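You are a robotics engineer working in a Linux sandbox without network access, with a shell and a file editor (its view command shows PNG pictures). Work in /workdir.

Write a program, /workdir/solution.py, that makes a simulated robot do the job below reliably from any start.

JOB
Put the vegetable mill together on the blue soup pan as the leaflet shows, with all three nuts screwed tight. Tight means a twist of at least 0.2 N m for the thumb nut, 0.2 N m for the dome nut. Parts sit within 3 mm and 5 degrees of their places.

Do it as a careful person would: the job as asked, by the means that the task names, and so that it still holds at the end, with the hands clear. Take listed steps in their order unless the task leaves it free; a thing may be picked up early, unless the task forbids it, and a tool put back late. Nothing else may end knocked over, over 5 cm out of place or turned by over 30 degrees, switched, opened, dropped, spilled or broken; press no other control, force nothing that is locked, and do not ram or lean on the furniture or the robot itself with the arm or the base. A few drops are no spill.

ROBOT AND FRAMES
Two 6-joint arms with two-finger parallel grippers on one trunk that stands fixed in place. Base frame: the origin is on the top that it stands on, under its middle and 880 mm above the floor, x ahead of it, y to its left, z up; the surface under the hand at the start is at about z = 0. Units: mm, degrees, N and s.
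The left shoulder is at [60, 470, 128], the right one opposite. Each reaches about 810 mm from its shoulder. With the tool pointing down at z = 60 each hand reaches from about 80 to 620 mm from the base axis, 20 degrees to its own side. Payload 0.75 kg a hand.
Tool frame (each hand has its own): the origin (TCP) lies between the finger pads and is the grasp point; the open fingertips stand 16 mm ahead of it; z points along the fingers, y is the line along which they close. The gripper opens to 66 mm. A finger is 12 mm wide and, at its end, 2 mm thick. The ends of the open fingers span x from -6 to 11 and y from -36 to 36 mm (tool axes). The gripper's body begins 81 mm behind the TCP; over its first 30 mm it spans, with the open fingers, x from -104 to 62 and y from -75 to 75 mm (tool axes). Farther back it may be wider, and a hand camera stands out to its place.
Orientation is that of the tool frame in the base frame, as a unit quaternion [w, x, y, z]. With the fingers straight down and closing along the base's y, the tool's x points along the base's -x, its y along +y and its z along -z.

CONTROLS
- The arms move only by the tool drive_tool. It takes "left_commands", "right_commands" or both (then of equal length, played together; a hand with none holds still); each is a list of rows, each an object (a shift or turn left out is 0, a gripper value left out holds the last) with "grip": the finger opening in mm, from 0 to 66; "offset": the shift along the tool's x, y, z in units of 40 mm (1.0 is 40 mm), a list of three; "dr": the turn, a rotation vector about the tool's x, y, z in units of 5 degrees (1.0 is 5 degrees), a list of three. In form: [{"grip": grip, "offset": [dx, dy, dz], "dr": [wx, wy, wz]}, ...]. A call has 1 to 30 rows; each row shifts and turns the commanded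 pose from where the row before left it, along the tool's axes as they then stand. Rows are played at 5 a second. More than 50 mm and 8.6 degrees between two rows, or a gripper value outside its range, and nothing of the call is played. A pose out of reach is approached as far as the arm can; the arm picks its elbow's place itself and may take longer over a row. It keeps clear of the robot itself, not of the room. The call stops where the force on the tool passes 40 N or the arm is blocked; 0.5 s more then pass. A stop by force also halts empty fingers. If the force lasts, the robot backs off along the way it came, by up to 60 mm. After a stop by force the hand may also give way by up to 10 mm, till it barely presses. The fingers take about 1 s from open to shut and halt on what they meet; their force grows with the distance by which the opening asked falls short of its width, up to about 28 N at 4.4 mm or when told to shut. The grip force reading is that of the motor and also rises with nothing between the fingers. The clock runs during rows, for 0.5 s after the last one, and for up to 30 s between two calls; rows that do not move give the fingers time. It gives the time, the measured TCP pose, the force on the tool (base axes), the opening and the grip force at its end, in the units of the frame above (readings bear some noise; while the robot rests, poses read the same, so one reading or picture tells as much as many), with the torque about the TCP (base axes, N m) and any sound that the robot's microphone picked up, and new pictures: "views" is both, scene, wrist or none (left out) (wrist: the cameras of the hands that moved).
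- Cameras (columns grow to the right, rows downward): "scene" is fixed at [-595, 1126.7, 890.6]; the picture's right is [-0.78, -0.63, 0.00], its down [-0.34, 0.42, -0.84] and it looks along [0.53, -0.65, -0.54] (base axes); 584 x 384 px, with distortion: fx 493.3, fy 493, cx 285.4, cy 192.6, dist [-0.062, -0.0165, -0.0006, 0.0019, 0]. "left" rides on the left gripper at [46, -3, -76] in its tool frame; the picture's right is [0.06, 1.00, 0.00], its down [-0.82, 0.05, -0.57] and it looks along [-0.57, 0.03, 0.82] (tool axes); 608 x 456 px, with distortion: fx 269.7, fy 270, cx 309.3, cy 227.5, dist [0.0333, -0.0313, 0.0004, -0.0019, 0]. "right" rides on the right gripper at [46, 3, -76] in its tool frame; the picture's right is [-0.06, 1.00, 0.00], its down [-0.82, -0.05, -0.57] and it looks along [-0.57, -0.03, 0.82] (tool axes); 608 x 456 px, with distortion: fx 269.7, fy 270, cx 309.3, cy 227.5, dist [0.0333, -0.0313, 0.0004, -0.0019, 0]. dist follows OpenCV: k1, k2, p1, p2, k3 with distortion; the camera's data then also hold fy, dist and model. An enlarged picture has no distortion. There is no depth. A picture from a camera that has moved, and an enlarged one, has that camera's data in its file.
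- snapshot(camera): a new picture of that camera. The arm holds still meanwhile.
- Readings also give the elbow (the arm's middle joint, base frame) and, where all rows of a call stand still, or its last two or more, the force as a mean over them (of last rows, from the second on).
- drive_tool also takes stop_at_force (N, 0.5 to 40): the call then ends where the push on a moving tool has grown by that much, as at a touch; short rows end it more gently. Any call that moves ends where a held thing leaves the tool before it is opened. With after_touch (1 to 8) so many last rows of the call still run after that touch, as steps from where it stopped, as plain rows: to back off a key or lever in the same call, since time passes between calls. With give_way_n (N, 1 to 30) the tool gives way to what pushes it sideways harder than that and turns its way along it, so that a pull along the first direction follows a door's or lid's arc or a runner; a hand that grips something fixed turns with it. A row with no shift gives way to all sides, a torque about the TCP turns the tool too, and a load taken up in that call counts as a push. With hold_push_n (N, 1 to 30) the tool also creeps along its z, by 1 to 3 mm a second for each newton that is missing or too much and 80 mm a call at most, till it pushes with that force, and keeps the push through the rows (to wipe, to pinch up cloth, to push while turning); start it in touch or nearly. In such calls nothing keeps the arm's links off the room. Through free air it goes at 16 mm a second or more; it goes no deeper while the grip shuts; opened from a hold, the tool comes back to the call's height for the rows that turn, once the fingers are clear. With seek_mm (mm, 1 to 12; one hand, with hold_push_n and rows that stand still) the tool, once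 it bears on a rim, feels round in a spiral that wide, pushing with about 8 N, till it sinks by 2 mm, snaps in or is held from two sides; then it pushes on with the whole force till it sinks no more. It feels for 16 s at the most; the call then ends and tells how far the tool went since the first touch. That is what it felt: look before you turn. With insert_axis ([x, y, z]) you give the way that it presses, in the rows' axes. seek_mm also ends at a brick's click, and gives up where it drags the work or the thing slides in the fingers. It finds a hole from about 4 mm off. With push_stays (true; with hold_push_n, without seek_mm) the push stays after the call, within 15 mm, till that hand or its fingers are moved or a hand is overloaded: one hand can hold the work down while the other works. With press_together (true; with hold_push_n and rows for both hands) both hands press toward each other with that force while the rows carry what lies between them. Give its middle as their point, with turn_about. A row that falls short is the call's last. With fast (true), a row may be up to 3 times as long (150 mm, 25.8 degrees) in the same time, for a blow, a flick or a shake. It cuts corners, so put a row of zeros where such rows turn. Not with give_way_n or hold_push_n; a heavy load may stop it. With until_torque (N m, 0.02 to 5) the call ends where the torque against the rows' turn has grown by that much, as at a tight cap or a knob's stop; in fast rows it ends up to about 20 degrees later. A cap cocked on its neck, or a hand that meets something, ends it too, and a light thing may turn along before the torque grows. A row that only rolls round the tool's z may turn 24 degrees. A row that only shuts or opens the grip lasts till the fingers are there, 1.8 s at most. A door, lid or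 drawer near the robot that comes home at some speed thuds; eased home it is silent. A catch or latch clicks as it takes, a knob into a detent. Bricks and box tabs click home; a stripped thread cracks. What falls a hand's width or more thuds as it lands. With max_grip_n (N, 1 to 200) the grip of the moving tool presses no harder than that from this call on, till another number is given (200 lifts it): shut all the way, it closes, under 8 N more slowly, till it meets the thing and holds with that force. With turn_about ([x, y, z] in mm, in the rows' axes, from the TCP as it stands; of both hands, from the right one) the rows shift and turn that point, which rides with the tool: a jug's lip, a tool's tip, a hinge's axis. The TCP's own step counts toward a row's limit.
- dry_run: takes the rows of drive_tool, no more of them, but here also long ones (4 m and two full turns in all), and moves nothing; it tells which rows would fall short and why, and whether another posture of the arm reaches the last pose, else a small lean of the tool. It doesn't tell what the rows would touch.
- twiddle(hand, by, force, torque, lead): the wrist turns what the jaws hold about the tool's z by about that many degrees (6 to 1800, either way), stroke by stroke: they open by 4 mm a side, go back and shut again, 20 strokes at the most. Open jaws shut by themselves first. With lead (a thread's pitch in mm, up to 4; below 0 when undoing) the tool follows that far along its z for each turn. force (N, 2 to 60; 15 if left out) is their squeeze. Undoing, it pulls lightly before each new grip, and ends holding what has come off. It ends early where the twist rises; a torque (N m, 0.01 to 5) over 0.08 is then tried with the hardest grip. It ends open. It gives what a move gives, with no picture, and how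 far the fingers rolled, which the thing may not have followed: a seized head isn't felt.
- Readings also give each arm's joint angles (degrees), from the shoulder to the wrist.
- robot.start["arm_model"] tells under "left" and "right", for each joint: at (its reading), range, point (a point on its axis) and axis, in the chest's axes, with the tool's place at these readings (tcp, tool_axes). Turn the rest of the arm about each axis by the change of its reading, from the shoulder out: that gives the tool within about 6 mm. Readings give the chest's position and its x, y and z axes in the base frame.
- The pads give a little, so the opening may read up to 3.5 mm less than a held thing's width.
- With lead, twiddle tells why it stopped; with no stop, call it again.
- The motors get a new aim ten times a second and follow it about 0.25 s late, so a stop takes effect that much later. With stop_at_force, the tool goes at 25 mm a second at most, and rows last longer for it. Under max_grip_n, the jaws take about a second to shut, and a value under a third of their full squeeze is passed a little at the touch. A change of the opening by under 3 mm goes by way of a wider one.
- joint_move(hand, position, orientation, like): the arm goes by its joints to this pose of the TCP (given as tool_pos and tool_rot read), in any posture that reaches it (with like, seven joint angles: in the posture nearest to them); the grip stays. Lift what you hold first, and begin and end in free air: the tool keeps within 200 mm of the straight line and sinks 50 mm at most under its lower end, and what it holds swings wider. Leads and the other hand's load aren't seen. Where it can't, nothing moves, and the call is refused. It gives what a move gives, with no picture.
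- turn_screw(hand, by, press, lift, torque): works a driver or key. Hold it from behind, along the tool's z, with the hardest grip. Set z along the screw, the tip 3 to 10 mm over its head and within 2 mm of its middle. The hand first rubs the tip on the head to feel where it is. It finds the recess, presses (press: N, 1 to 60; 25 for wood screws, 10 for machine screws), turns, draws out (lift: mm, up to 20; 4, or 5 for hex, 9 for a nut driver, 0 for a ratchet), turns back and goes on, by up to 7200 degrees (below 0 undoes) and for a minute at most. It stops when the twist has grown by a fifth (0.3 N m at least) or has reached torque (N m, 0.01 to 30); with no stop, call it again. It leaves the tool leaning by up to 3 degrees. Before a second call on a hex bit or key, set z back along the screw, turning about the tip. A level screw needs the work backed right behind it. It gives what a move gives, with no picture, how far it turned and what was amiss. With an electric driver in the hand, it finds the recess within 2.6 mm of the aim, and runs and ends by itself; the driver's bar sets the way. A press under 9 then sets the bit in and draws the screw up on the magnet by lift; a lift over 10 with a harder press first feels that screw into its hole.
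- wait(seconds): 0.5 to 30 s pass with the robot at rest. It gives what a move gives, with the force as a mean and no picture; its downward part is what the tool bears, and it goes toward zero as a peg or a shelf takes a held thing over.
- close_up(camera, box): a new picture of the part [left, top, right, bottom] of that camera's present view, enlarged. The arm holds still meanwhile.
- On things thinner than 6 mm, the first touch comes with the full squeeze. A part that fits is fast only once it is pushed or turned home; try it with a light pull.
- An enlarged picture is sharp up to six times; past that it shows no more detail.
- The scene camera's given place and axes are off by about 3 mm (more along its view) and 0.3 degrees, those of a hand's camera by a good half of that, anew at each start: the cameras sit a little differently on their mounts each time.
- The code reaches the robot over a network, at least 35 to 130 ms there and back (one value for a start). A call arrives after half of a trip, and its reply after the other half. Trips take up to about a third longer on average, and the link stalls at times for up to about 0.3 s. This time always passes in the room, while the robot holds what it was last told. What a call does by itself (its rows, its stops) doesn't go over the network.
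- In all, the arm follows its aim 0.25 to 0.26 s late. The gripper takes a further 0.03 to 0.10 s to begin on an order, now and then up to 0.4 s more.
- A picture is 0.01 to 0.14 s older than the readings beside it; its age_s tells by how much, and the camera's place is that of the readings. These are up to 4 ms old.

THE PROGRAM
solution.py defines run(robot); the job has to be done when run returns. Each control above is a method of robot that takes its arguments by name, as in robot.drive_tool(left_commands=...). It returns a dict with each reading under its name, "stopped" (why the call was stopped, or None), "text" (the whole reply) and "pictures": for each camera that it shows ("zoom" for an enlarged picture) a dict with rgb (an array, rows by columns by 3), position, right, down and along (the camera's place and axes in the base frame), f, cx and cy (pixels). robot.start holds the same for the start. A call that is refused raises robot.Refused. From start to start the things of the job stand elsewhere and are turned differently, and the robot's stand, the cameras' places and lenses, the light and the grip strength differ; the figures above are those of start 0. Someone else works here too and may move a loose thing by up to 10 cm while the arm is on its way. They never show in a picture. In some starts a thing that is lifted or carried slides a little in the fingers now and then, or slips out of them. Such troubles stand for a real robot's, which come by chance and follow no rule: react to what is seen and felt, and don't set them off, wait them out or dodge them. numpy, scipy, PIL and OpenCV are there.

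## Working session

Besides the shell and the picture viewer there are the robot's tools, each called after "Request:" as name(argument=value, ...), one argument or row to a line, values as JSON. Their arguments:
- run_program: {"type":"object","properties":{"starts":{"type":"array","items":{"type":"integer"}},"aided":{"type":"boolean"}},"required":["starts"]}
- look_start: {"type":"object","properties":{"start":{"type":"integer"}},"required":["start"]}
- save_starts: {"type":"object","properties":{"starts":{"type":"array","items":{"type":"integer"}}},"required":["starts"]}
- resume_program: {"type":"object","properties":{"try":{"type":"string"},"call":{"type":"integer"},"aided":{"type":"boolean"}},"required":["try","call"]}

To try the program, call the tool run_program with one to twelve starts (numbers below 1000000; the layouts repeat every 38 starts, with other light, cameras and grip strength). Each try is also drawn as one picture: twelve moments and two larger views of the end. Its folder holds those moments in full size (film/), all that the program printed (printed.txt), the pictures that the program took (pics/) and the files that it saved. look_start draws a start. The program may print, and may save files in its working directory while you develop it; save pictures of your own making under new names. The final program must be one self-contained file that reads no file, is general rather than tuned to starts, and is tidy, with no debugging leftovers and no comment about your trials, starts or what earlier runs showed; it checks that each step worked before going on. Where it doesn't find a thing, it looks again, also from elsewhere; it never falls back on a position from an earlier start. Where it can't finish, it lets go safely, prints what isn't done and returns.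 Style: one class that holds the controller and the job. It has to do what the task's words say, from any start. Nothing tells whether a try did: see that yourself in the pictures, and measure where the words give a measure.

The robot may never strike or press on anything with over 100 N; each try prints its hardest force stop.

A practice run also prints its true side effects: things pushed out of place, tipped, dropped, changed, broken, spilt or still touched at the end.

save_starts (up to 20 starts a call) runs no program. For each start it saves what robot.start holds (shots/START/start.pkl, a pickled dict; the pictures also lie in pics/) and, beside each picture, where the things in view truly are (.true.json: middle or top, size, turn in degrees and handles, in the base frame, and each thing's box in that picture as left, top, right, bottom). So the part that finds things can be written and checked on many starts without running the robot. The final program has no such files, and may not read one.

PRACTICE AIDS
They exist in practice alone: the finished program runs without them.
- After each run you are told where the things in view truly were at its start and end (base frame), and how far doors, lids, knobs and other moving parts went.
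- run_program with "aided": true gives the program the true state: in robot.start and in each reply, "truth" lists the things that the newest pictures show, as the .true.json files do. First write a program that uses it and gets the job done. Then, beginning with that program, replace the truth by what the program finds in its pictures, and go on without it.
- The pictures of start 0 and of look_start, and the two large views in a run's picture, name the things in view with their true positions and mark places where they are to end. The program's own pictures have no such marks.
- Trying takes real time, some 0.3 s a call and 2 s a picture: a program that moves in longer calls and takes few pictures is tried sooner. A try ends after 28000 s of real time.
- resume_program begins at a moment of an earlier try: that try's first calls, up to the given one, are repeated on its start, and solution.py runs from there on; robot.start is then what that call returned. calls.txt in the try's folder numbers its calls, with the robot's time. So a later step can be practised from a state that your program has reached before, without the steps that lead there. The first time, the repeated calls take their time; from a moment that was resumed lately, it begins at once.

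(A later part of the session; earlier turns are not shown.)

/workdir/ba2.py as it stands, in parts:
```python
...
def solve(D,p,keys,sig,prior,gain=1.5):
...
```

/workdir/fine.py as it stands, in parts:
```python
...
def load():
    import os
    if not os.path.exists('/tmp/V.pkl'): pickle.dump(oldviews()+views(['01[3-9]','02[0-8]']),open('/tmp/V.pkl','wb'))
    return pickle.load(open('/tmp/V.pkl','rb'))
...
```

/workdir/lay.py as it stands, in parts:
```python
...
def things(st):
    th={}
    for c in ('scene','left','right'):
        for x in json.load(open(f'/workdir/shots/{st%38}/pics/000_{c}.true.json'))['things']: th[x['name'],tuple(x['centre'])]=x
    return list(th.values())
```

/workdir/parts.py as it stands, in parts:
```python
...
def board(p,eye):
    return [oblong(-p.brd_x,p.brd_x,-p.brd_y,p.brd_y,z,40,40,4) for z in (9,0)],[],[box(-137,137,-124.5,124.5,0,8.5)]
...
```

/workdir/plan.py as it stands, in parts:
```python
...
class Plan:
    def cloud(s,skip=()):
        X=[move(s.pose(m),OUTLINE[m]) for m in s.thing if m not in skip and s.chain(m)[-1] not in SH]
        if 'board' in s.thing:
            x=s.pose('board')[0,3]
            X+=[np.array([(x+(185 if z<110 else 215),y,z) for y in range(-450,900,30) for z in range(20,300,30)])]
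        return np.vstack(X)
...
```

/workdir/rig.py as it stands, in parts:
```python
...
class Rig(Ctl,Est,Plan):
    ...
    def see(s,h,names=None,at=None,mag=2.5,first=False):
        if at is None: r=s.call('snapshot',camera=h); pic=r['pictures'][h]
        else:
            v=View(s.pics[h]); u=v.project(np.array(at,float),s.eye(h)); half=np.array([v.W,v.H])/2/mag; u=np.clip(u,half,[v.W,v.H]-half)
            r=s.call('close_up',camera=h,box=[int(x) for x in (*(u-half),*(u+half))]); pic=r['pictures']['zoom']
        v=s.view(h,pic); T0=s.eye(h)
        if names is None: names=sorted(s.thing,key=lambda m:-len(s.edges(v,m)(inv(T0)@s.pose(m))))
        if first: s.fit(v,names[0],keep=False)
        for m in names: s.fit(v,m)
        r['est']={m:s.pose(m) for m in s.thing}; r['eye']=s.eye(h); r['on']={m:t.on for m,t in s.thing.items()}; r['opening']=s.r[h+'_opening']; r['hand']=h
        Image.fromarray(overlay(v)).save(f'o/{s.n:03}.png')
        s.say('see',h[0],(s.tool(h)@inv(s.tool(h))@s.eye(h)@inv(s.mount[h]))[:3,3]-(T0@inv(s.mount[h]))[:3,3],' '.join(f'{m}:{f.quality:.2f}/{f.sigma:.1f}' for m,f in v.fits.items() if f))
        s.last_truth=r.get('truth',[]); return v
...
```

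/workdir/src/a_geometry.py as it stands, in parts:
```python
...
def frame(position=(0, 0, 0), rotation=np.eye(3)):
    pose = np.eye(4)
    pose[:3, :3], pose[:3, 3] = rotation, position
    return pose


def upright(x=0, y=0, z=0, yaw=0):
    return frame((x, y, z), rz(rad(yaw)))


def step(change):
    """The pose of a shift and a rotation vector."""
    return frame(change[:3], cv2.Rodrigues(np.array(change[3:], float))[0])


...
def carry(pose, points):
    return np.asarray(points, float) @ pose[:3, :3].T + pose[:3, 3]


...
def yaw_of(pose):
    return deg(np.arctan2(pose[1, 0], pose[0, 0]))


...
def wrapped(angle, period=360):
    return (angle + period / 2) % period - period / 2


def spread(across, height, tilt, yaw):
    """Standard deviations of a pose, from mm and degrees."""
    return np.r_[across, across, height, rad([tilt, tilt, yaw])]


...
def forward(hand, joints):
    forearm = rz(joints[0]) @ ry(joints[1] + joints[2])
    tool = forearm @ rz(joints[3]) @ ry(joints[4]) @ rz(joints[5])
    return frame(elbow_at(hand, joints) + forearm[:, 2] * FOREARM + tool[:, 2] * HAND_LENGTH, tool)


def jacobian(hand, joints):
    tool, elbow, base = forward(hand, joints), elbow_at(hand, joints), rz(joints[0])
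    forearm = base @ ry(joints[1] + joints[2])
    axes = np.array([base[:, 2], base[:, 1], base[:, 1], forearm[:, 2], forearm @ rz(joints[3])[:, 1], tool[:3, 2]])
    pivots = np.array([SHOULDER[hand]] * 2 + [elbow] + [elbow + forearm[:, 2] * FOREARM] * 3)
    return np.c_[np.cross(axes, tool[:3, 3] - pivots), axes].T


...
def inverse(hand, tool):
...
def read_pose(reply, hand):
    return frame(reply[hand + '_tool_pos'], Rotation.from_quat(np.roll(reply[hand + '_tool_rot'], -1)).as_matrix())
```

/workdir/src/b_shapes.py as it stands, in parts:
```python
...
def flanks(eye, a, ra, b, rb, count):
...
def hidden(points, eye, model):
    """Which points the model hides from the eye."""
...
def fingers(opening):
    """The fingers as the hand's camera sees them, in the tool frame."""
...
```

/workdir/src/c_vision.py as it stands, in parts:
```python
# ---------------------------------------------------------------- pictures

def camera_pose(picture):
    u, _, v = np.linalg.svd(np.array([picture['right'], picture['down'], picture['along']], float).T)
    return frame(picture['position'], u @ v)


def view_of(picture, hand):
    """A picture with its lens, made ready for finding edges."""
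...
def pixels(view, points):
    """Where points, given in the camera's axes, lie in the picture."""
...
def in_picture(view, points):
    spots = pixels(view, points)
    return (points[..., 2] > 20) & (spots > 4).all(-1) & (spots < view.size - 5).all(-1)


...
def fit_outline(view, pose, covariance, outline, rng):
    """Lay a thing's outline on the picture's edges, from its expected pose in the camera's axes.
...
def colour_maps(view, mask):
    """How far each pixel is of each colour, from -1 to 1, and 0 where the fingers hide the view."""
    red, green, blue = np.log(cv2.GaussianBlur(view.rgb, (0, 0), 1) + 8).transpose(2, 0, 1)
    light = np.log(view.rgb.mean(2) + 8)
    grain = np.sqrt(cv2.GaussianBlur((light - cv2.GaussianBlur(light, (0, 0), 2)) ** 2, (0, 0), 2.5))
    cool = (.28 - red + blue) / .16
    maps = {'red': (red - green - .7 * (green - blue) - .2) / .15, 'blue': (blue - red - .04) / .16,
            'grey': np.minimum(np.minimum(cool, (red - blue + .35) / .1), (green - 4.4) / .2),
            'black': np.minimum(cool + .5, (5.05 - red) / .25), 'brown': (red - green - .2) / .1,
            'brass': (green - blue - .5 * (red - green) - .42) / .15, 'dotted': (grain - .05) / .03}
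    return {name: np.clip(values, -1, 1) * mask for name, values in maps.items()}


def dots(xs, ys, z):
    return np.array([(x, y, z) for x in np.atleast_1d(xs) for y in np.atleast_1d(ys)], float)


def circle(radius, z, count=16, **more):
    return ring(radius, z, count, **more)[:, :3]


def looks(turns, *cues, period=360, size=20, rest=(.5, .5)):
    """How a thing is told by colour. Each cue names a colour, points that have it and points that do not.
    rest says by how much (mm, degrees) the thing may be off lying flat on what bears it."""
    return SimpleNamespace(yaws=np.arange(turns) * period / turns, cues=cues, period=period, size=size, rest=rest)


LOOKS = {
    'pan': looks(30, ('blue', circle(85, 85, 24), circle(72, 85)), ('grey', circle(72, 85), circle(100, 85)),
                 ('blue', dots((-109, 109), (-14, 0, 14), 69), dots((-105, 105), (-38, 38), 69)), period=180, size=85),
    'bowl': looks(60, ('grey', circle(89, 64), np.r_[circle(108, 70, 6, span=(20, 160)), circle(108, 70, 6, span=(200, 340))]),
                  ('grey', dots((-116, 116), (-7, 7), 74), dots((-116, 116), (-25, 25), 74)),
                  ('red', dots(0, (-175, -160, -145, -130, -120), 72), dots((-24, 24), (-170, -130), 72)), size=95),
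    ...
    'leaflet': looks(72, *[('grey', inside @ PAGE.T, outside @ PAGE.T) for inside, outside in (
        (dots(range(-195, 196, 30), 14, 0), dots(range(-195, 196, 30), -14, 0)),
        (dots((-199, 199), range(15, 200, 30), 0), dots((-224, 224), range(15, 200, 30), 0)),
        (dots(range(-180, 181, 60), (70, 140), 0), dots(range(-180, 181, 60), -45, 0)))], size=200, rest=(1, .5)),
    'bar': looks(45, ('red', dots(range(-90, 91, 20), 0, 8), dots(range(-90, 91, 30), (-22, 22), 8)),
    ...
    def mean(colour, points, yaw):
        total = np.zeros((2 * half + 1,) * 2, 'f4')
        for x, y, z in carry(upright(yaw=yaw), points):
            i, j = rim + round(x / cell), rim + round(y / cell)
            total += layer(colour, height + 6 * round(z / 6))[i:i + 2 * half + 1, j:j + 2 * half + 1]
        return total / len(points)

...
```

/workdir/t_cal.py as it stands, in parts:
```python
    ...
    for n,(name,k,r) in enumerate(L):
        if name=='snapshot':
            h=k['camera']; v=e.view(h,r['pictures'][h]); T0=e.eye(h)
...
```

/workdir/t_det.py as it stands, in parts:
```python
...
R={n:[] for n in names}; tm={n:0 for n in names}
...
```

```bash
cd /workdir/src && python3 - <<'E'
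s=open('c_vision.py').read()
s=s.replace("""    maps = {'red': (red - green - .7 * (green - blue) - .2) / .15, 'blue': (blue - red - .04) / .16,""",
"""    brown = red - 1.3 * green
    wood = np.median(brown[(cool < 0) & (mask > 0)]) if ((cool < 0) & (mask > 0)).any() else 0
    maps = {'red': (red - green - .7 * (green - blue) - .2) / .15,
            'blue': cv2.dilate((blue - red - .04) / .16, np.ones((5, 5))),""")
s=s.replace("'brown': (red - green - .2) / .1,","'brown': (brown - wood - .08) / .08,")
s=s.replace("""        (dots(range(-195, 196, 30), 14, 0), dots(range(-195, 196, 30), -14, 0)),
        (dots((-199, 199), range(15, 200, 30), 0), dots((-224, 224), range(15, 200, 30), 0)),
        (dots(range(-180, 181, 60), (70, 140), 0), dots(range(-180, 181, 60), -45, 0)))], size=200, rest=(1, .5)),""",
"""        (dots(range(-198, 0, 22), 14, 0), dots(range(-198, 0, 22), -14, 0)),
        (dots(-199, range(15, 200, 30), 0), dots(-226, range(15, 200, 30), 0)),
        (dots(-199, (15, 30), 0), dots(-226, (5, 20), 0)),
        (dots(range(-180, 0, 40), (70, 140), 0), dots(range(-180, 0, 40), -45, 0)))], size=60, rest=(1, .5)),""")
s=s.replace("('blue', circle(85, 85, 24), circle(72, 85)), ('grey', circle(72, 85), circle(100, 85)),","('blue', circle(85, 85, 24), circle(70, 85)), ('grey', circle(72, 85), circle(102, 85)),")
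open('c_vision.py','w').write(s)
E
cd /workdir; python3 t_det.py pan board leaflet
cat > src/d_control.py <<'E'
# ---------------------------------------------------------------- the robot

# An arm's unknown errors: joint zeros, the place and tilt of its base, sag under its weight, play that changes
# as it moves, and the place and tilt of its camera.
PLAY = rad([.08, .1, .1, .15, .15, .15])
ARM_ERRORS = np.r_[[.04] * 6, [6] * 3, [.004] * 3, [.008] * 4, PLAY, [1.7] * 3, [.003] * 3]
USUAL_SAG = rad([0, .15, .5, .2])
FITS, FITS_WELL = .45, .6


class Mill:
    """The controller and the job. Whatever goes wrong in a step raises RuntimeError, and the step is tried anew."""

    def __init__(self, robot):
        self.robot, self.rng = robot, np.random.default_rng(0)
        self.things, self.last_seen, self.done, self.mistakes = {}, {}, [], []
        sizes = {**{hand: len(ARM_ERRORS) for hand in SHOULDER}, **{name: 6 for name in SHAPES}}
        self.slots = dict(zip(sizes, np.split(np.arange(sum(sizes.values())), np.cumsum(list(sizes.values())))))
        self.state = np.zeros(sum(sizes.values()))
        self.covariance = np.zeros((len(self.state),) * 2)
        self.arms = {}
        for hand in SHOULDER:
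            tool, slots = read_pose(robot.start, hand), self.slots[hand]
            self.arms[hand] = SimpleNamespace(
                command=tool, joints=inverse(hand, tool), lag=np.zeros(6), in_step=True, parked=False, views=0,
                mount=inv(tool) @ camera_pose(robot.start['pictures'][hand]))
            self.state[slots[12:16]], self.covariance[slots, slots] = USUAL_SAG, ARM_ERRORS ** 2
        self.take_readings(robot.start)

    # ------------------------------------------------------------ driving the soft joints

    def call(self, control, **arguments):
        try:
            reply = getattr(self.robot, control)(**arguments)
        except self.robot.Refused as refusal:
            raise RuntimeError(f'{control} was refused') from refusal
        if 'left_tool_pos' in reply:
            self.take_readings(reply)
        return reply

    def take_readings(self, reply):
        for hand, arm in self.arms.items():
            tool = read_pose(reply, hand)
            self.note_joints(hand, inverse(hand, tool))
            force, torque = np.array(reply[hand + '_contact_force']), np.array(reply[hand + '_torque'])
            wrench = np.r_[force / 1000, torque - np.cross(tool[:3, 2] * HAND_LENGTH, force / 1000)]
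            arm.felt_lag = np.clip(-jacobian(hand, arm.joints).T @ wrench / JOINT_STIFFNESS, -JOINT_STICTION, JOINT_STICTION)
            arm.opening, arm.twist = reply[hand + '_opening'], -torque @ tool[:3, 2]

    def drive(self, hand, rows, **options):
        """Play rows. Tells whether the stop that was asked for came; any other stop is a trouble."""
        arm = self.arms[hand]
        for first in range(0, len(rows), 30):
            reply = self.call('drive_tool', **{hand + '_commands': rows[first:first + 30]}, **options)
            if reply['stopped'] or 'out of reach' in reply['text']:
                arm.command, arm.lag, arm.in_step = forward(hand, arm.joints), arm.felt_lag, False
                if 'torque grew' in str(reply['stopped']):
                    return True
                raise RuntimeError(reply['stopped'] or f'the {hand} hand fell short')
        return False

    def command(self, hand, path, **options):
        """Lead the commanded pose through these postures, keeping book of how far each joint trails it."""
        arm, rows = self.arms[hand], []
        before, start = arm.joints, inverse(hand, arm.command)
        last, lag = start, arm.lag
        for joints in np.clip(path, JOINT_MIN, JOINT_MAX):
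            whole = gap(arm.command, forward(hand, joints))
            count = int(np.ceil(max(1e-6, norm(whole[:3]) / 44, deg(norm(whole[3:])) / 7.5)))
            for posture in np.linspace(last, joints, count + 1)[1:]:
                change, arm.command = gap(arm.command, forward(hand, posture)), forward(hand, posture)
                rows.append({'offset': (change[:3] / 40).tolist(), 'dr': (deg(change[3:]) / 5).tolist()})
            lag, last = np.clip(lag + joints - last, -JOINT_STICTION, JOINT_STICTION), joints
        self.drive(hand, rows, **options)
        stuck = np.clip(arm.lag + last - start - (arm.joints - before), -JOINT_STICTION, JOINT_STICTION)
        arm.lag = np.where(np.abs(arm.joints - before) > rad(.3), lag, stuck)

    def follow(self, hand, path, **options):
        """Make the joints themselves pass these postures: the command runs ahead of them by sag and stiction."""
        arm, commands = self.arms[hand], []
        lag, aim = arm.lag, arm.joints
        sag = inverse(hand, arm.command) - aim - lag
        for joints in path:
            way = np.sign(joints - aim) * (np.abs(joints - aim) > rad(.04))
            lag = np.where(way, way * np.maximum(lag * way, .85 * JOINT_STICTION), lag)
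            aim = np.where(way, joints, aim)
            commands.append(aim + sag + lag)
        arm.parked = False
        self.command(hand, commands, **options)

    def glide(self, hand, tool, pace=12, **options):
        """Go straight to a true pose of the tool."""
        start = forward(hand, self.arms[hand].joints)
        change = gap(start, self.reading_for(hand, tool))
        count = int(max(1, np.ceil(norm(change[:3]) / pace), np.ceil(deg(norm(change[3:])) / 4)))
        path = [inverse(hand, start @ step(change * share)) for share in np.linspace(0, 1, count + 1)[1:]]
        if np.abs(np.diff([self.arms[hand].joints, *path], axis=0)).max() > 1:
            raise RuntimeError(f'the {hand} wrist would flip')
        self.follow(hand, path, **options)

    def settle(self, hand, tool, within=.7):
        for _ in range(4):
            now = self.tool(hand)
            miss = now[:3, 3] - tool[:3, 3]
            if norm(miss[:2]) < within and abs(miss[2]) < 1.5 * within and deg(norm(gap(now, tool)[3:])) < .8 * within:
                break
            self.glide(hand, tool)

    def nudge(self, hand, shift):
        """Shift the command alone: in touch, this presses or eases."""
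        joints = inverse(hand, self.arms[hand].command)
        self.command(hand, [joints + np.linalg.solve(jacobian(hand, joints), np.r_[shift, 0, 0, 0])])

    def roll(self, hand, angle, pace=22, rest=0, **options):
        """Turn the last joint alone by that many degrees; clockwise, seen from the wrist, above 0."""
        arm, count = self.arms[hand], max(1, int(np.ceil(abs(angle) / pace)))
        arm.command = arm.command @ upright(yaw=angle)
        arm.lag = np.r_[arm.lag[:5], np.sign(angle) * JOINT_STICTION[5]]
        return self.drive(hand, [{'dr': [0, 0, float(angle / count / 5)]}] * count + [{}] * rest, **options)

    def wrist_angle(self, hand):
        return deg(inverse(hand, self.arms[hand].command)[5])

    def grip(self, hand, opening):
        self.drive(hand, [{'grip': opening}, {}])

    def bring_in_step(self, hand):
        """After a stop the commanded pose is known only roughly; a move by the joints sets it anew."""
        arm = self.arms[hand]
        if not arm.in_step:
            turn = np.roll(Rotation.from_matrix(arm.command[:3, :3]).as_quat(), 1)
            self.call('joint_move', hand=hand, position=arm.command[:3, 3].tolist(), orientation=turn.tolist())
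            arm.lag, arm.in_step = arm.felt_lag, True

    # ------------------------------------------------------------ where everything is

    def note_joints(self, hand, joints):
        """A moving arm forgets its play."""
        arm, slots = self.arms[hand], self.slots[hand][16:22]
        way = np.abs(joints - arm.joints).sum()
        kept = np.exp(-way / .6 - min(.08, 8 * way))
        self.state[slots] *= kept
        self.covariance[slots] *= kept
        self.covariance[:, slots] *= kept
        self.covariance[slots, slots] += (1 - kept ** 2) * PLAY ** 2
        arm.joints, arm.levers = joints, jacobian(hand, joints)[2, 1:5]

    def tool(self, hand, joints=None, state=None):
        """The true pose of the tool at a reading of the joints."""
        arm, errors = self.arms[hand], (self.state if state is None else state)[self.slots[hand]]
        levers = arm.levers if joints is None else jacobian(hand, joints)[2, 1:5]
        joints = (arm.joints if joints is None else joints) + errors[:6] + errors[16:22]
        joints[1:5] -= errors[12:16] * levers / [500, 300, 200, 200]
        return frame(SHOULDER[hand]) @ step(errors[6:12]) @ frame(-SHOULDER[hand]) @ forward(hand, joints)

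    def reading_for(self, hand, tool):
        reading = tool
        for _ in range(5):
            reading = reading @ inv(self.tool(hand, inverse(hand, reading))) @ tool
        return reading

    def eye(self, hand, state=None):
        state = self.state if state is None else state
        return self.tool(hand, state=state) @ self.arms[hand].mount @ step(state[self.slots[hand][22:]])

    def pose(self, name, state=None):
        state = self.state if state is None else state
        if name is None:
            return np.eye(4)
        if name in SHOULDER:
            return self.tool(name, state=state)
        thing = self.things[name]
        return self.pose(thing.on, state) @ thing.pose @ step(state[self.slots[name]])

    def pose_in(self, base, name):
        return inv(self.pose(base)) @ self.pose(name)

    def bearers(self, name):
        """The thing, what it rides on, and so on."""
        return [] if name is None else [name] if name in SHOULDER else [name] + self.bearers(self.things[name].on)

    def holder(self, name):
        return self.things[name].on if name in self.things and self.things[name].on in SHOULDER else None

    def put(self, name, on, pose, doubt):
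        """Enter a thing anew, at this pose in the base frame, as riding on a part, on a hand or on nothing."""
        slots = self.slots[name]
        self.things[name] = SimpleNamespace(on=on, pose=inv(self.pose(on)) @ pose)
        self.state[slots] = self.covariance[slots] = self.covariance[:, slots] = 0
        self.loosen(name, doubt)

    def loosen(self, name, doubt):
        self.covariance[self.slots[name], self.slots[name]] += doubt ** 2

    def forget(self, name):
        self.last_seen[name] = self.pose(name)[:3, 3]
        del self.things[name]

    def beliefs(self):
        return self.state.copy(), self.covariance.copy(), dict(self.things)

    def believe(self, beliefs):
        self.state, self.covariance, self.things = map(copy.copy, beliefs)

    def sighting(self, hand, name):
        """The thing's pose in the camera's axes, and how that changes with the filter's state."""
        def seen(state):
            return inv(self.eye(hand, state)) @ self.pose(name, state)
        pose, slopes = seen(self.state), np.zeros((6, len(self.state)))
        for slot in np.unique(np.concatenate([self.slots[each] for each in self.bearers(name) + [hand]])):
            change = inv(pose) @ seen(self.state + 1e-5 * (np.arange(len(self.state)) == slot))
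            slopes[:, slot] = 1e5 * np.r_[change[:3, 3], change[2, 1], change[0, 2], change[1, 0]]
        return pose, slopes

    def learn(self, slopes, information, vector, for_good=True):
        shared = self.covariance @ slopes.T
        gain = shared @ inv(np.eye(6) + information @ slopes @ shared)
        self.state = self.state + gain @ vector
        if for_good:
            covariance = self.covariance - gain @ information @ shared.T
            self.covariance = (covariance + covariance.T) / 2

E
cat > src/e_looking.py <<'E'
    # ------------------------------------------------------------ looking

    def picture(self, hand, at=None, times=3):
        """A view of that hand's camera; with a point, an enlarged one around it."""
        arm = self.arms[hand]
        if at is None:
            picture = self.call('snapshot', camera=hand)['pictures'][hand]
        else:
            half = arm.view.size / 2 / times
            middle = np.clip(pixels(arm.view, carry(inv(self.eye(hand)), at)), half, arm.view.size - half)
            corners = np.r_[middle - half, middle + half].astype(int).tolist()
            picture = self.call('close_up', camera=hand, box=corners)['pictures']['zoom']
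        self.note_joints(hand, inverse(hand, camera_pose(picture) @ inv(arm.mount)))
        view = view_of(picture, hand)
        view.fingers = fingers(arm.opening)
        if at is None:
            arm.view = view
        return view

    def outline(self, view, name):
        """A function that gives the visible part of a thing's outline for its pose in the camera's axes."""
        hand, model = view.hand, SHAPES.get(name, view.fingers)
        others = [(inv(self.pose(other)) @ self.eye(hand) if hand in self.bearers(other) else None,
                   self.pose_in(other, name), SHAPES.get(other, view.fingers))
                  for other in [*self.things, hand] if other != name]

        def visible(pose):
            eye = inv(pose)[:3, 3]
            samples = np.vstack([model.edges] + [flanks(eye, *tube) for tube in model.tubes])
            samples = samples[in_picture(view, carry(pose, samples[:, :3]))]
            if name != hand:
                samples = samples[~hidden(samples[:, :3], eye, model)]
            for camera, relative, other in others:
                relative = relative if camera is None else camera @ pose
                samples = samples[~hidden(carry(relative, samples[:, :3]), carry(relative, eye), other)]
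            return samples
        return visible

    def in_sight(self, view, name):
        return len(self.outline(view, name)(inv(self.eye(view.hand)) @ self.pose(name)))

    def fit(self, view, name, least=10):
        """Fit a thing's outline and learn from it if it fits. Gives the share of the outline that does."""
        scatter = np.diag(spread(.12, .12, .05, .1) ** 2)
        before = self.state
        for last in (False, True):
            pose, slopes = self.sighting(view.hand, name)
            fit = fit_outline(view, pose, slopes @ self.covariance @ slopes.T + scatter, self.outline(view, name), self.rng)
            quality = fit.quality if fit and fit.count >= least and fit.surprise < 5 else 0
            if quality < FITS:
                self.state = before
                break
            damping = inv(np.eye(6) + fit.information @ scatter)
            final = last or fit.width < 6
            self.learn(slopes, damping @ fit.information, damping @ fit.vector, final)
            if final:
                break
        view.fits[name] = quality
        return quality

    def track(self, view, name):
        """Fit a thing that may have shifted, ever more loosely until it fits well."""
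        before, best = self.beliefs(), (0, 0, None)
        for slack in (0, 1, 3):
            self.loosen(name, slack * spread(2, 1.5, 2, 3))
            quality = self.fit(view, name)
            best = max(best, (quality - .04 * slack, quality, self.beliefs()), key=lambda entry: entry[0])
            self.believe(before)
            if quality >= FITS_WELL:
                break
        if best[1] >= FITS:
            self.believe(best[2])
        view.fits[name] = best[1]
        return best[1] >= FITS

    def look(self, hand, *names, closely=None):
        """Take a picture and learn from all that it shows. Tells whether the named things are where they should be."""
        view = self.picture(hand)
        counts = {name: self.in_sight(view, name) for name in self.things if name not in self.covered()}
        found = {}
        for name in sorted(counts, key=lambda name: -counts[name] * (1 if name in names else 2)):
            if name in names:
                found[name] = self.track(view, name)
            elif counts[name] >= 25:
                self.fit(view, name, 25)
        for name, count in counts.items():
            loose = self.things[name].on is None and name not in self.done and name not in ('board', 'leaflet')
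            if loose and view.fits.get(name, 1) < FITS and count > len(SHAPES[name].edges) / 3:
                found[name] = self.spot(view, name)
        if closely is not None:
            view = self.picture(hand, closely, 2.5)
            for name in names:
                found[name] = self.track(view, name) or found.get(name)
        return all(found.get(name) for name in names)

    def covered(self):
        return [name for name, cover in (('disc', 'paddle'), ('spring', 'bar')) if cover in self.done]

    def clear_of_fingers(self, view):
        """The picture's mask: 1 where the fingers leave the view free."""
        rows, columns = np.mgrid[0:view.size[1]:4, 0:view.size[0]:4]
        matrix = np.r_[np.c_[np.diag(view.focal), view.centre], [[0, 0, 1]]]
        rays = cv2.undistortPoints(np.c_[columns.ravel(), rows.ravel()].astype('f4')[:, None], matrix, np.array(view.lens))
        mount = self.arms[view.hand].mount
        free = ~hidden(carry(mount, 200 * np.c_[rays[:, 0], np.ones(rows.size)]), mount[:3, 3], view.fingers)
        return cv2.resize(cv2.erode(free.reshape(rows.shape).astype('f4'), np.ones((3, 3))), tuple(view.size))

    def screened(self, points, eye, but=()):
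        """Which points other things hide from the eye."""
        result = np.zeros(len(points), bool)
        for name in self.things:
            if name not in but:
                inward = inv(self.pose(name))
                result |= hidden(carry(inward, points), carry(inward, eye), SHAPES[name])
        return result

    def footing(self, point):
        """The height of what bears a thing at this point, and the doubt about that."""
        if 'board' not in self.things:
            return 4.5, 5
        outside = (np.abs(carry(inv(self.pose('board')), point)[:2]) - [137.5, 125]).max()
        return (4.5, 5) if abs(outside) < 12 else (0, 0) if outside > 0 else (9, 0)

    def on_counter(self, points):
        """Which points lie in the work area, between the counter's edge and the appliances behind the board."""
        back = self.pose('board')[0, 3] + 145 if 'board' in self.things else 520
        return (points[..., 0] > -50) & (points[..., 0] < back) & (np.abs(points[..., 1] - 170) < 640)

    def spot(self, view, name, height=None):
        """Search a view for a thing by its colours and prove it by its outline."""
        hand, look, eye = view.hand, LOOKS[name], self.eye(view.hand)
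        if view.colours is None:
            view.colours = colour_maps(view, self.clear_of_fingers(view))
        middle = np.array([0, 0, SHAPES[name].cloud[:, 2].mean() * (name != 'leaflet')])
        level = height if height is not None else 0 if look.size >= 60 and name != 'bar' else 5
        twins = [self.pose(other)[:3, 3] for other in self.things if other != name and LOOKS[other] is look]
        wrong = twins + [point for other, point in self.mistakes if LOOKS[other] is look]
        options = [(score, pose) for score, pose in proposals(view, eye, look, level)
                   if score > look.least and self.on_counter(pose[:3, 3])
                   and all(norm(pose[:2, 3] - point[:2]) > 20 for point in wrong)
                   and (look.size >= 60 or not self.screened(carry(pose, [middle + (0, 0, 4)]), eye[:3, 3], [name])[0])]
        before, best, close_up = self.beliefs(), (0, None), None
        for score, pose in options[:3]:
            if look.size < 30 and close_up is None:
                close_up = self.picture(hand, carry(pose, middle + (30 * (name == 'crank'), 0, 0)), 3 + (name != 'crank'))
            self.anchor(hand, name, pose, middle, level == 5)
            quality = self.fit(close_up or view, name, len(SHAPES[name].edges) / 3.5)
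            if quality >= FITS and quality + score / 3 > max(best[0], look.proof):
                best = quality + score / 3, self.beliefs()
            self.believe(before)
        if best[1]:
            self.believe(best[1])
            view.fits[name] = best[0]
        return best[1] is not None

    def anchor(self, hand, name, pose, middle, stand):
        """Tie a thing to the line of sight on which it was spotted. It is entered anew if it was not expected there."""
        look, eye = LOOKS[name], self.eye(hand)[:3, 3]
        height, doubt = self.footing(pose[:3, 3]) if stand else (pose[2, 3], 0)
        sight = carry(pose, middle) - eye
        pose = frame(sight * (height - pose[2, 3]) / sight[2]) @ pose
        for anew in (name not in self.things, True):
            if anew:
                self.put(name, self.things[name].on if name in self.things else None, pose,
                         spread(60, np.hypot(look.rest[0], doubt), look.rest[1], 30))
            known = self.pose(name)
            yaw = wrapped(yaw_of(pose) - yaw_of(known), look.period) if len(look.yaws) > 1 else 0
            across = np.eye(3) - np.outer(sight, sight) / (sight @ sight)
            lever = np.c_[known[:3, :3], known[:3, :3] @ np.cross(np.eye(3), middle).T]
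            information = lever.T @ across @ lever / (2.5 + look.size / 25) ** 2
            information[5, 5] += (len(look.yaws) > 1) / rad(look.period / len(look.yaws) / 2 + 2) ** 2
            miss = np.r_[(pose[:3, 3] - known[:3, 3]) @ known[:3, :3], 0, 0, rad(yaw)]
            slopes = self.sighting(hand, name)[1]
            doubts = slopes @ self.covariance @ slopes.T
            if anew or miss @ information @ inv(np.eye(6) + doubts @ information) @ miss < 16:
                return self.learn(slopes, information, information @ miss)

    def survey(self, hand, wanted):
        """Take a picture and spot the wanted things in it. While the arm is new, known things are spotted too."""
        arm, view = self.arms[hand], self.picture(hand)
        for name in LOOKS:
            known = name in self.things
            if known and name not in self.covered() and not self.holder(name) and self.in_sight(view, name) >= 25:
                new_arm = arm.views < 2 and not any(quality >= FITS for quality in view.fits.values())
                if new_arm or self.fit(view, name, 25) < FITS and name not in self.done:
                    self.spot(view, name)
            elif not known and name in wanted:
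                self.spot(view, name)
        arm.views += sum(quality >= FITS_WELL for quality in view.fits.values()) > 0

E
python3 - <<'E'
s=open('/workdir/src/c_vision.py').read()
s=s.replace('''def looks(turns, *cues, period=360, size=20, rest=(.5, .5)):
    """How a thing is told by colour. Each cue names a colour, points that have it and points that do not.
    rest says by how much (mm, degrees) the thing may be off lying flat on what bears it."""
    return SimpleNamespace(yaws=np.arange(turns) * period / turns, cues=cues, period=period, size=size, rest=rest)''',
'''def looks(turns, *cues, period=360, size=20, rest=(.5, .5), least=.2, proof=.65):
    """How a thing is told by colour. Each cue names a colour, points that have it and points that do not.

    rest says by how much (mm, degrees) it may be off lying flat on what bears it. A find needs the colour score
    least, and proof as the sum of its outline's fit and a third of that score."""
    return SimpleNamespace(yaws=np.arange(turns) * period / turns, cues=cues, period=period, size=size, rest=rest,
                           least=least, proof=proof)''')
open('/workdir/src/c_vision.py','w').write(s)
E
cat > t_sur.py <<'E'
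import os; os.environ['OMP_NUM_THREADS']='1'
import pickle,sys,time,glob
exec(''.join(open(f'/workdir/src/{f}.py').read() for f in('a_geometry','b_shapes','c_vision','d_control','e_looking')))
cv2.setNumThreads(1)
CAL={st:(vs,est) for st,vs,est in pickle.load(open('/tmp/cal.pkl','rb'))}
class Replay:
    class Refused(Exception): pass
    def snapshot(s,camera): return s.now
    def close_up(s,camera,box):
        p=s.now['pictures'][camera]; v=view_of(p,camera); k=608/(box[2]-box[0]); K=np.r_[np.c_[np.diag(v.focal),v.centre],[[0,0,1]]]
        c=(v.centre-box[:2]+.5)*k-.5; N=np.array([[p['f']*k,0,c[0]],[0,p['f']*k,c[1]],[0,0,1]])
        m=cv2.initUndistortRectifyMap(K,np.array(v.lens,float),None,N,(608,456),cv2.CV_32FC1)
        q={x:p[x] for x in('position','right','down','along')}; q.update(rgb=cv2.remap(p['rgb'],*m,cv2.INTER_CUBIC),f=p['f']*k,cx=c[0],cy=c[1]); return {'pictures':{'zoom':q}}
ST=[]
class T(Mill):
    def anchor(s,hand,name,pose,middle,stand): s.tried=pose; s.eye0=s.eye(hand); Mill.anchor(s,hand,name,pose,middle,stand); s.flag=True
    def fit(s,view,name,least=10):
        q=Mill.fit(s,view,name,least)
        if getattr(s,'flag',0):
            s.flag=False; O=s.trueT@inv(s.eye(view.hand))@s.pose(name)
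            ok=any(norm(O[:2,3]-Q[:2,3])<14 and (len(LOOKS[name].yaws)==1 or abs(wrapped(yaw_of(O)-yaw_of(Q),LOOKS[name].period))<10) for m,Q in s.est.items() if m[:3]==name[:3] and (m[:3]!='bo' ) and m.rstrip('12')==name.rstrip(' 12'))
            sc=[a for a,p in PP[0] if norm(p[:2,3]-s.tried[:2,3])<1e-6 and abs(yaw_of(p)-yaw_of(s.tried))<1e-6][0]
            if q>0 and s.trust: ST.append((name.rstrip(' 12'),ok,sc,q,s.tag))
        return q
PP=[0]; _p=proposals
def proposals(*a): PP[0]=_p(*a); return PP[0]
for st in map(int,sys.argv[1:]):
    L=pickle.load(open(f'runs/029_start{st}/log.pkl','rb')); R=Replay(); R.start=L[0][2]; m=T(R); vs,m.est=CAL[st]; t=time.time(); s=''
    for d in vs:
        m.take_readings([l[2] for l in L[:d['n']+1] if 'left_tool_pos' in l[2]][-1]); R.now=L[d['n']][2]; m.trueT=d['T']; m.tag=f"{st}/{d['n']}"; m.trust=not(st==5 and d['hand']=='right'); m.survey(d['hand'],list(LOOKS)); f=[q for q in m.arms[d['hand']].view.fits.values()]
        s+=f'{sum(q>=FITS for q in f)}/{len(f)} '
    B=m.est['board']@inv(m.pose('board')) if 'board' in m.things else np.eye(4)
    if abs(yaw_of(B))>90: B=m.est['board']@upright(yaw=180)@inv(m.pose('board'))
    err={n:min((norm((B@m.pose(n)-Q)[:3,3]),abs(wrapped(yaw_of(B@m.pose(n))-yaw_of(Q),LOOKS[n].period))*(len(LOOKS[n].yaws)>1)) for k,Q in m.est.items() if k.rstrip('12')==n.rstrip(' 12')) for n in m.things}
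    print(st,'%.0fs'%(time.time()-t),s,'missing',[n for n in LOOKS if n not in m.things],'off',{n:(round(e[0]),round(e[1])) for n,e in err.items() if e[0]>3 or e[1]>3},flush=True)
pickle.dump(ST,open(f'/tmp/st{sys.argv[1]}.pkl','wb'))
E
cat > t_st.py <<'E'
import pickle,numpy as np
S=pickle.load(open('/tmp/st2.pkl','rb'))+pickle.load(open('/tmp/st17.pkl','rb'))
for n in dict.fromkeys(s[0] for s in S):
    g=sorted((q+sc/3,sc,q) for m,ok,sc,q,t in S if m==n and ok); b=sorted((q+sc/3,sc,q,t) for m,ok,sc,q,t in S if m==n and not ok)[::-1]
    print(n,len(g),'good',' '.join('%.2f(%.2f,%.2f)'%x for x in g[:3]+g[len(g)//2:][:1]),'| bad',len(b),' '.join('%.2f(%.2f,%.2f)%s'%x for x in b[:3]))
E
(python3 t_sur.py 2 5 6 12 14 & python3 t_sur.py 17 19 20 25 28; wait) 2>&1 | tail -20; python3 t_st.py
```

```text
pan 0.05s best good/n good/worst bad: 12:40/3/29 14:54/4/40 17:44/5/26 19:49/3/26 2:51/4/32 20:31/3/32 25:45/4/41 28:49/4/30 5:49/4/31 6:50/2/27
board 0.05s best good/n good/worst bad: 12:50/5/35 14:44/4/26 17:41/3/34 19:49/4/27 2:50/5/30 20:42/7/25 25:56/2/33 28:31/4/32 5:36/1/26 6:48/5/26
leaflet 0.45s best good/n good/worst bad: 12:79/1/57 14:73/2/58 17:60/2/59 19:64/5/62 2:72/4/67 20:80/3/61 25:72/4/67 28:55/3/60 5:0/0/69 6:55/3/58
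2 14s 6/8 2/3 1/2 7/7 7/7 6/7 8/8 10/10 9/9 4/4  missing ['spring', 'nut 2'] off {}
17 22s 3/6 2/5 1/4 4/5 2/4 3/4 3/4 8/9 6/7 6/7  missing ['leaflet', 'dome', 'spring', 'nut 2'] off {'bowl': (3, 0)}
5 20s 6/9 2/4 1/3 7/7 5/5 0/2 6/7 4/9 7/8 4/4  missing ['crank', 'dome', 'spring'] off {'nut 1': (7, 0)}
19 23s 5/7 5/7 1/2 4/5 5/5 3/4 5/6 7/9 7/9 1/1  missing ['nut 1', 'spring', 'nut 2'] off {'paddle': (25, 15), 'crank': (20, 0), 'dome': (16, 0)}
6 23s 5/7 5/7 1/2 5/5 5/6 5/5 2/5 5/9 6/10 1/1  missing ['crank', 'spring'] off {'bar': (49, 0), 'disc': (48, 0), 'paddle': (48, 1), 'leaflet': (53, 1), 'nut 1': (50, 0), 'nut 2': (57, 0), 'dome': (51, 0)}
20 19s 5/7 4/6 1/2 6/6 7/8 5/6 6/6 8/8 9/9 1/2  missing ['spring', 'nut 2'] off {'pan': (5, 31), 'bowl': (8, 0), 'leaflet': (9, 0), 'nut 1': (3, 0)}
12 19s 6/8 1/2 2/3 5/6 6/7 6/7 4/7 8/11 5/7 7/8  missing ['leaflet', 'spring'] off {'pan': (3, 0), 'bowl': (4, 0), 'disc': (3, 0), 'paddle': (3, 16), 'nut 1': (6, 0), 'nut 2': (5, 0)}
25 19s 6/9 3/5 1/2 9/9 6/7 3/4 6/8 6/9 7/10 1/1  missing ['spring'] off {'pan': (4, 1), 'bar': (10, 1), 'disc': (7, 0), 'paddle': (7, 2), 'nut 1': (11, 0), 'nut 2': (100, 0), 'bowl': (108, 1), 'leaflet': (15, 1), 'dome': (105, 0), 'crank': (11, 1)}
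14 20s 3/7 2/5 1/3 3/6 4/6 5/6 7/7 7/7 8/8 5/5  missing ['dome', 'spring', 'nut 2'] off {'bowl': (4, 0), 'disc': (7, 0), 'leaflet': (3, 0)}
28 22s 5/7 2/4 2/4 5/7 3/5 6/8 6/7 7/9 7/9 3/5  missing ['leaflet', 'dome', 'spring'] off {'pan': (2, 42), 'bowl': (29, 0), 'bar': (7, 0), 'nut 1': (8, 0), 'nut 2': (8, 0), 'disc': (6, 0), 'paddle': (4, 0), 'crank': (8, 0)}
pan 18 good 0.71(0.25,0.63) 0.76(0.45,0.61) 0.79(0.40,0.65) 0.86(0.50,0.70) | bad 21 0.76(0.30,0.66)20/4 0.76(0.26,0.67)28/4 0.75(0.36,0.63)25/21
bowl 13 good 0.74(0.35,0.63) 0.76(0.34,0.64) 0.87(0.54,0.68) 1.00(0.48,0.84) | bad 59 0.91(0.36,0.79)17/6 0.86(0.30,0.76)2/6 0.83(0.26,0.75)12/6
board 17 good 0.65(0.25,0.56) 0.69(0.30,0.59) 0.69(0.33,0.58) 0.84(0.47,0.68) | bad 43 0.76(0.21,0.69)28/6 0.75(0.21,0.68)20/17 0.69(0.32,0.59)12/8
leaflet 8 good 0.84(0.49,0.68) 0.89(0.51,0.73) 0.99(0.51,0.82) 1.02(0.51,0.85) | bad 129 1.00(0.78,0.74)25/10 0.93(0.68,0.70)2/10 0.85(0.40,0.72)19/15
bar 13 good 0.86(0.36,0.74) 0.89(0.53,0.71) 0.89(0.50,0.72) 0.97(0.40,0.84) | bad 24 0.79(0.34,0.68)28/4 0.79(0.26,0.70)28/4 0.78(0.38,0.66)25/4
disc 13 good 0.96(0.34,0.85) 0.97(0.64,0.76) 1.00(0.79,0.74) 1.05(0.92,0.74) | bad 14 0.80(0.97,0.47)19/17 0.44(0.21,0.37)12/4 0.35(0.34,0.24)25/17
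paddle 11 good 0.46(0.70,0.22) 0.84(0.51,0.67) 0.92(0.54,0.74) 0.98(0.77,0.73) | bad 80 0.92(0.70,0.68)19/4 0.91(0.83,0.63)12/23 0.90(0.45,0.75)12/4
crank 19 good 0.52(0.71,0.29) 0.55(0.61,0.34) 0.57(0.63,0.36) 0.72(0.94,0.40) | bad 117 0.67(0.71,0.44)17/17 0.63(0.86,0.35)14/17 0.63(0.77,0.37)12/19
nut 55 good 0.34(0.74,0.10) 0.35(0.71,0.11) 0.44(0.86,0.16) 0.71(0.96,0.39) | bad 88 0.59(0.42,0.45)2/19 0.56(0.57,0.37)17/4 0.55(0.47,0.39)6/6
spring 19 good 0.51(0.55,0.33) 0.52(0.70,0.29) 0.54(0.85,0.25) 0.61(0.92,0.30) | bad 74 0.61(0.68,0.38)5/4 0.57(0.72,0.33)28/19 0.37(0.22,0.30)20/4
dome 33 good 0.52(0.73,0.28) 0.54(0.65,0.33) 0.58(0.73,0.34) 0.69(0.95,0.38) | bad 16 0.42(0.85,0.14)5/8 0.42(0.57,0.23)28/23 0.41(0.46,0.26)28/23
```

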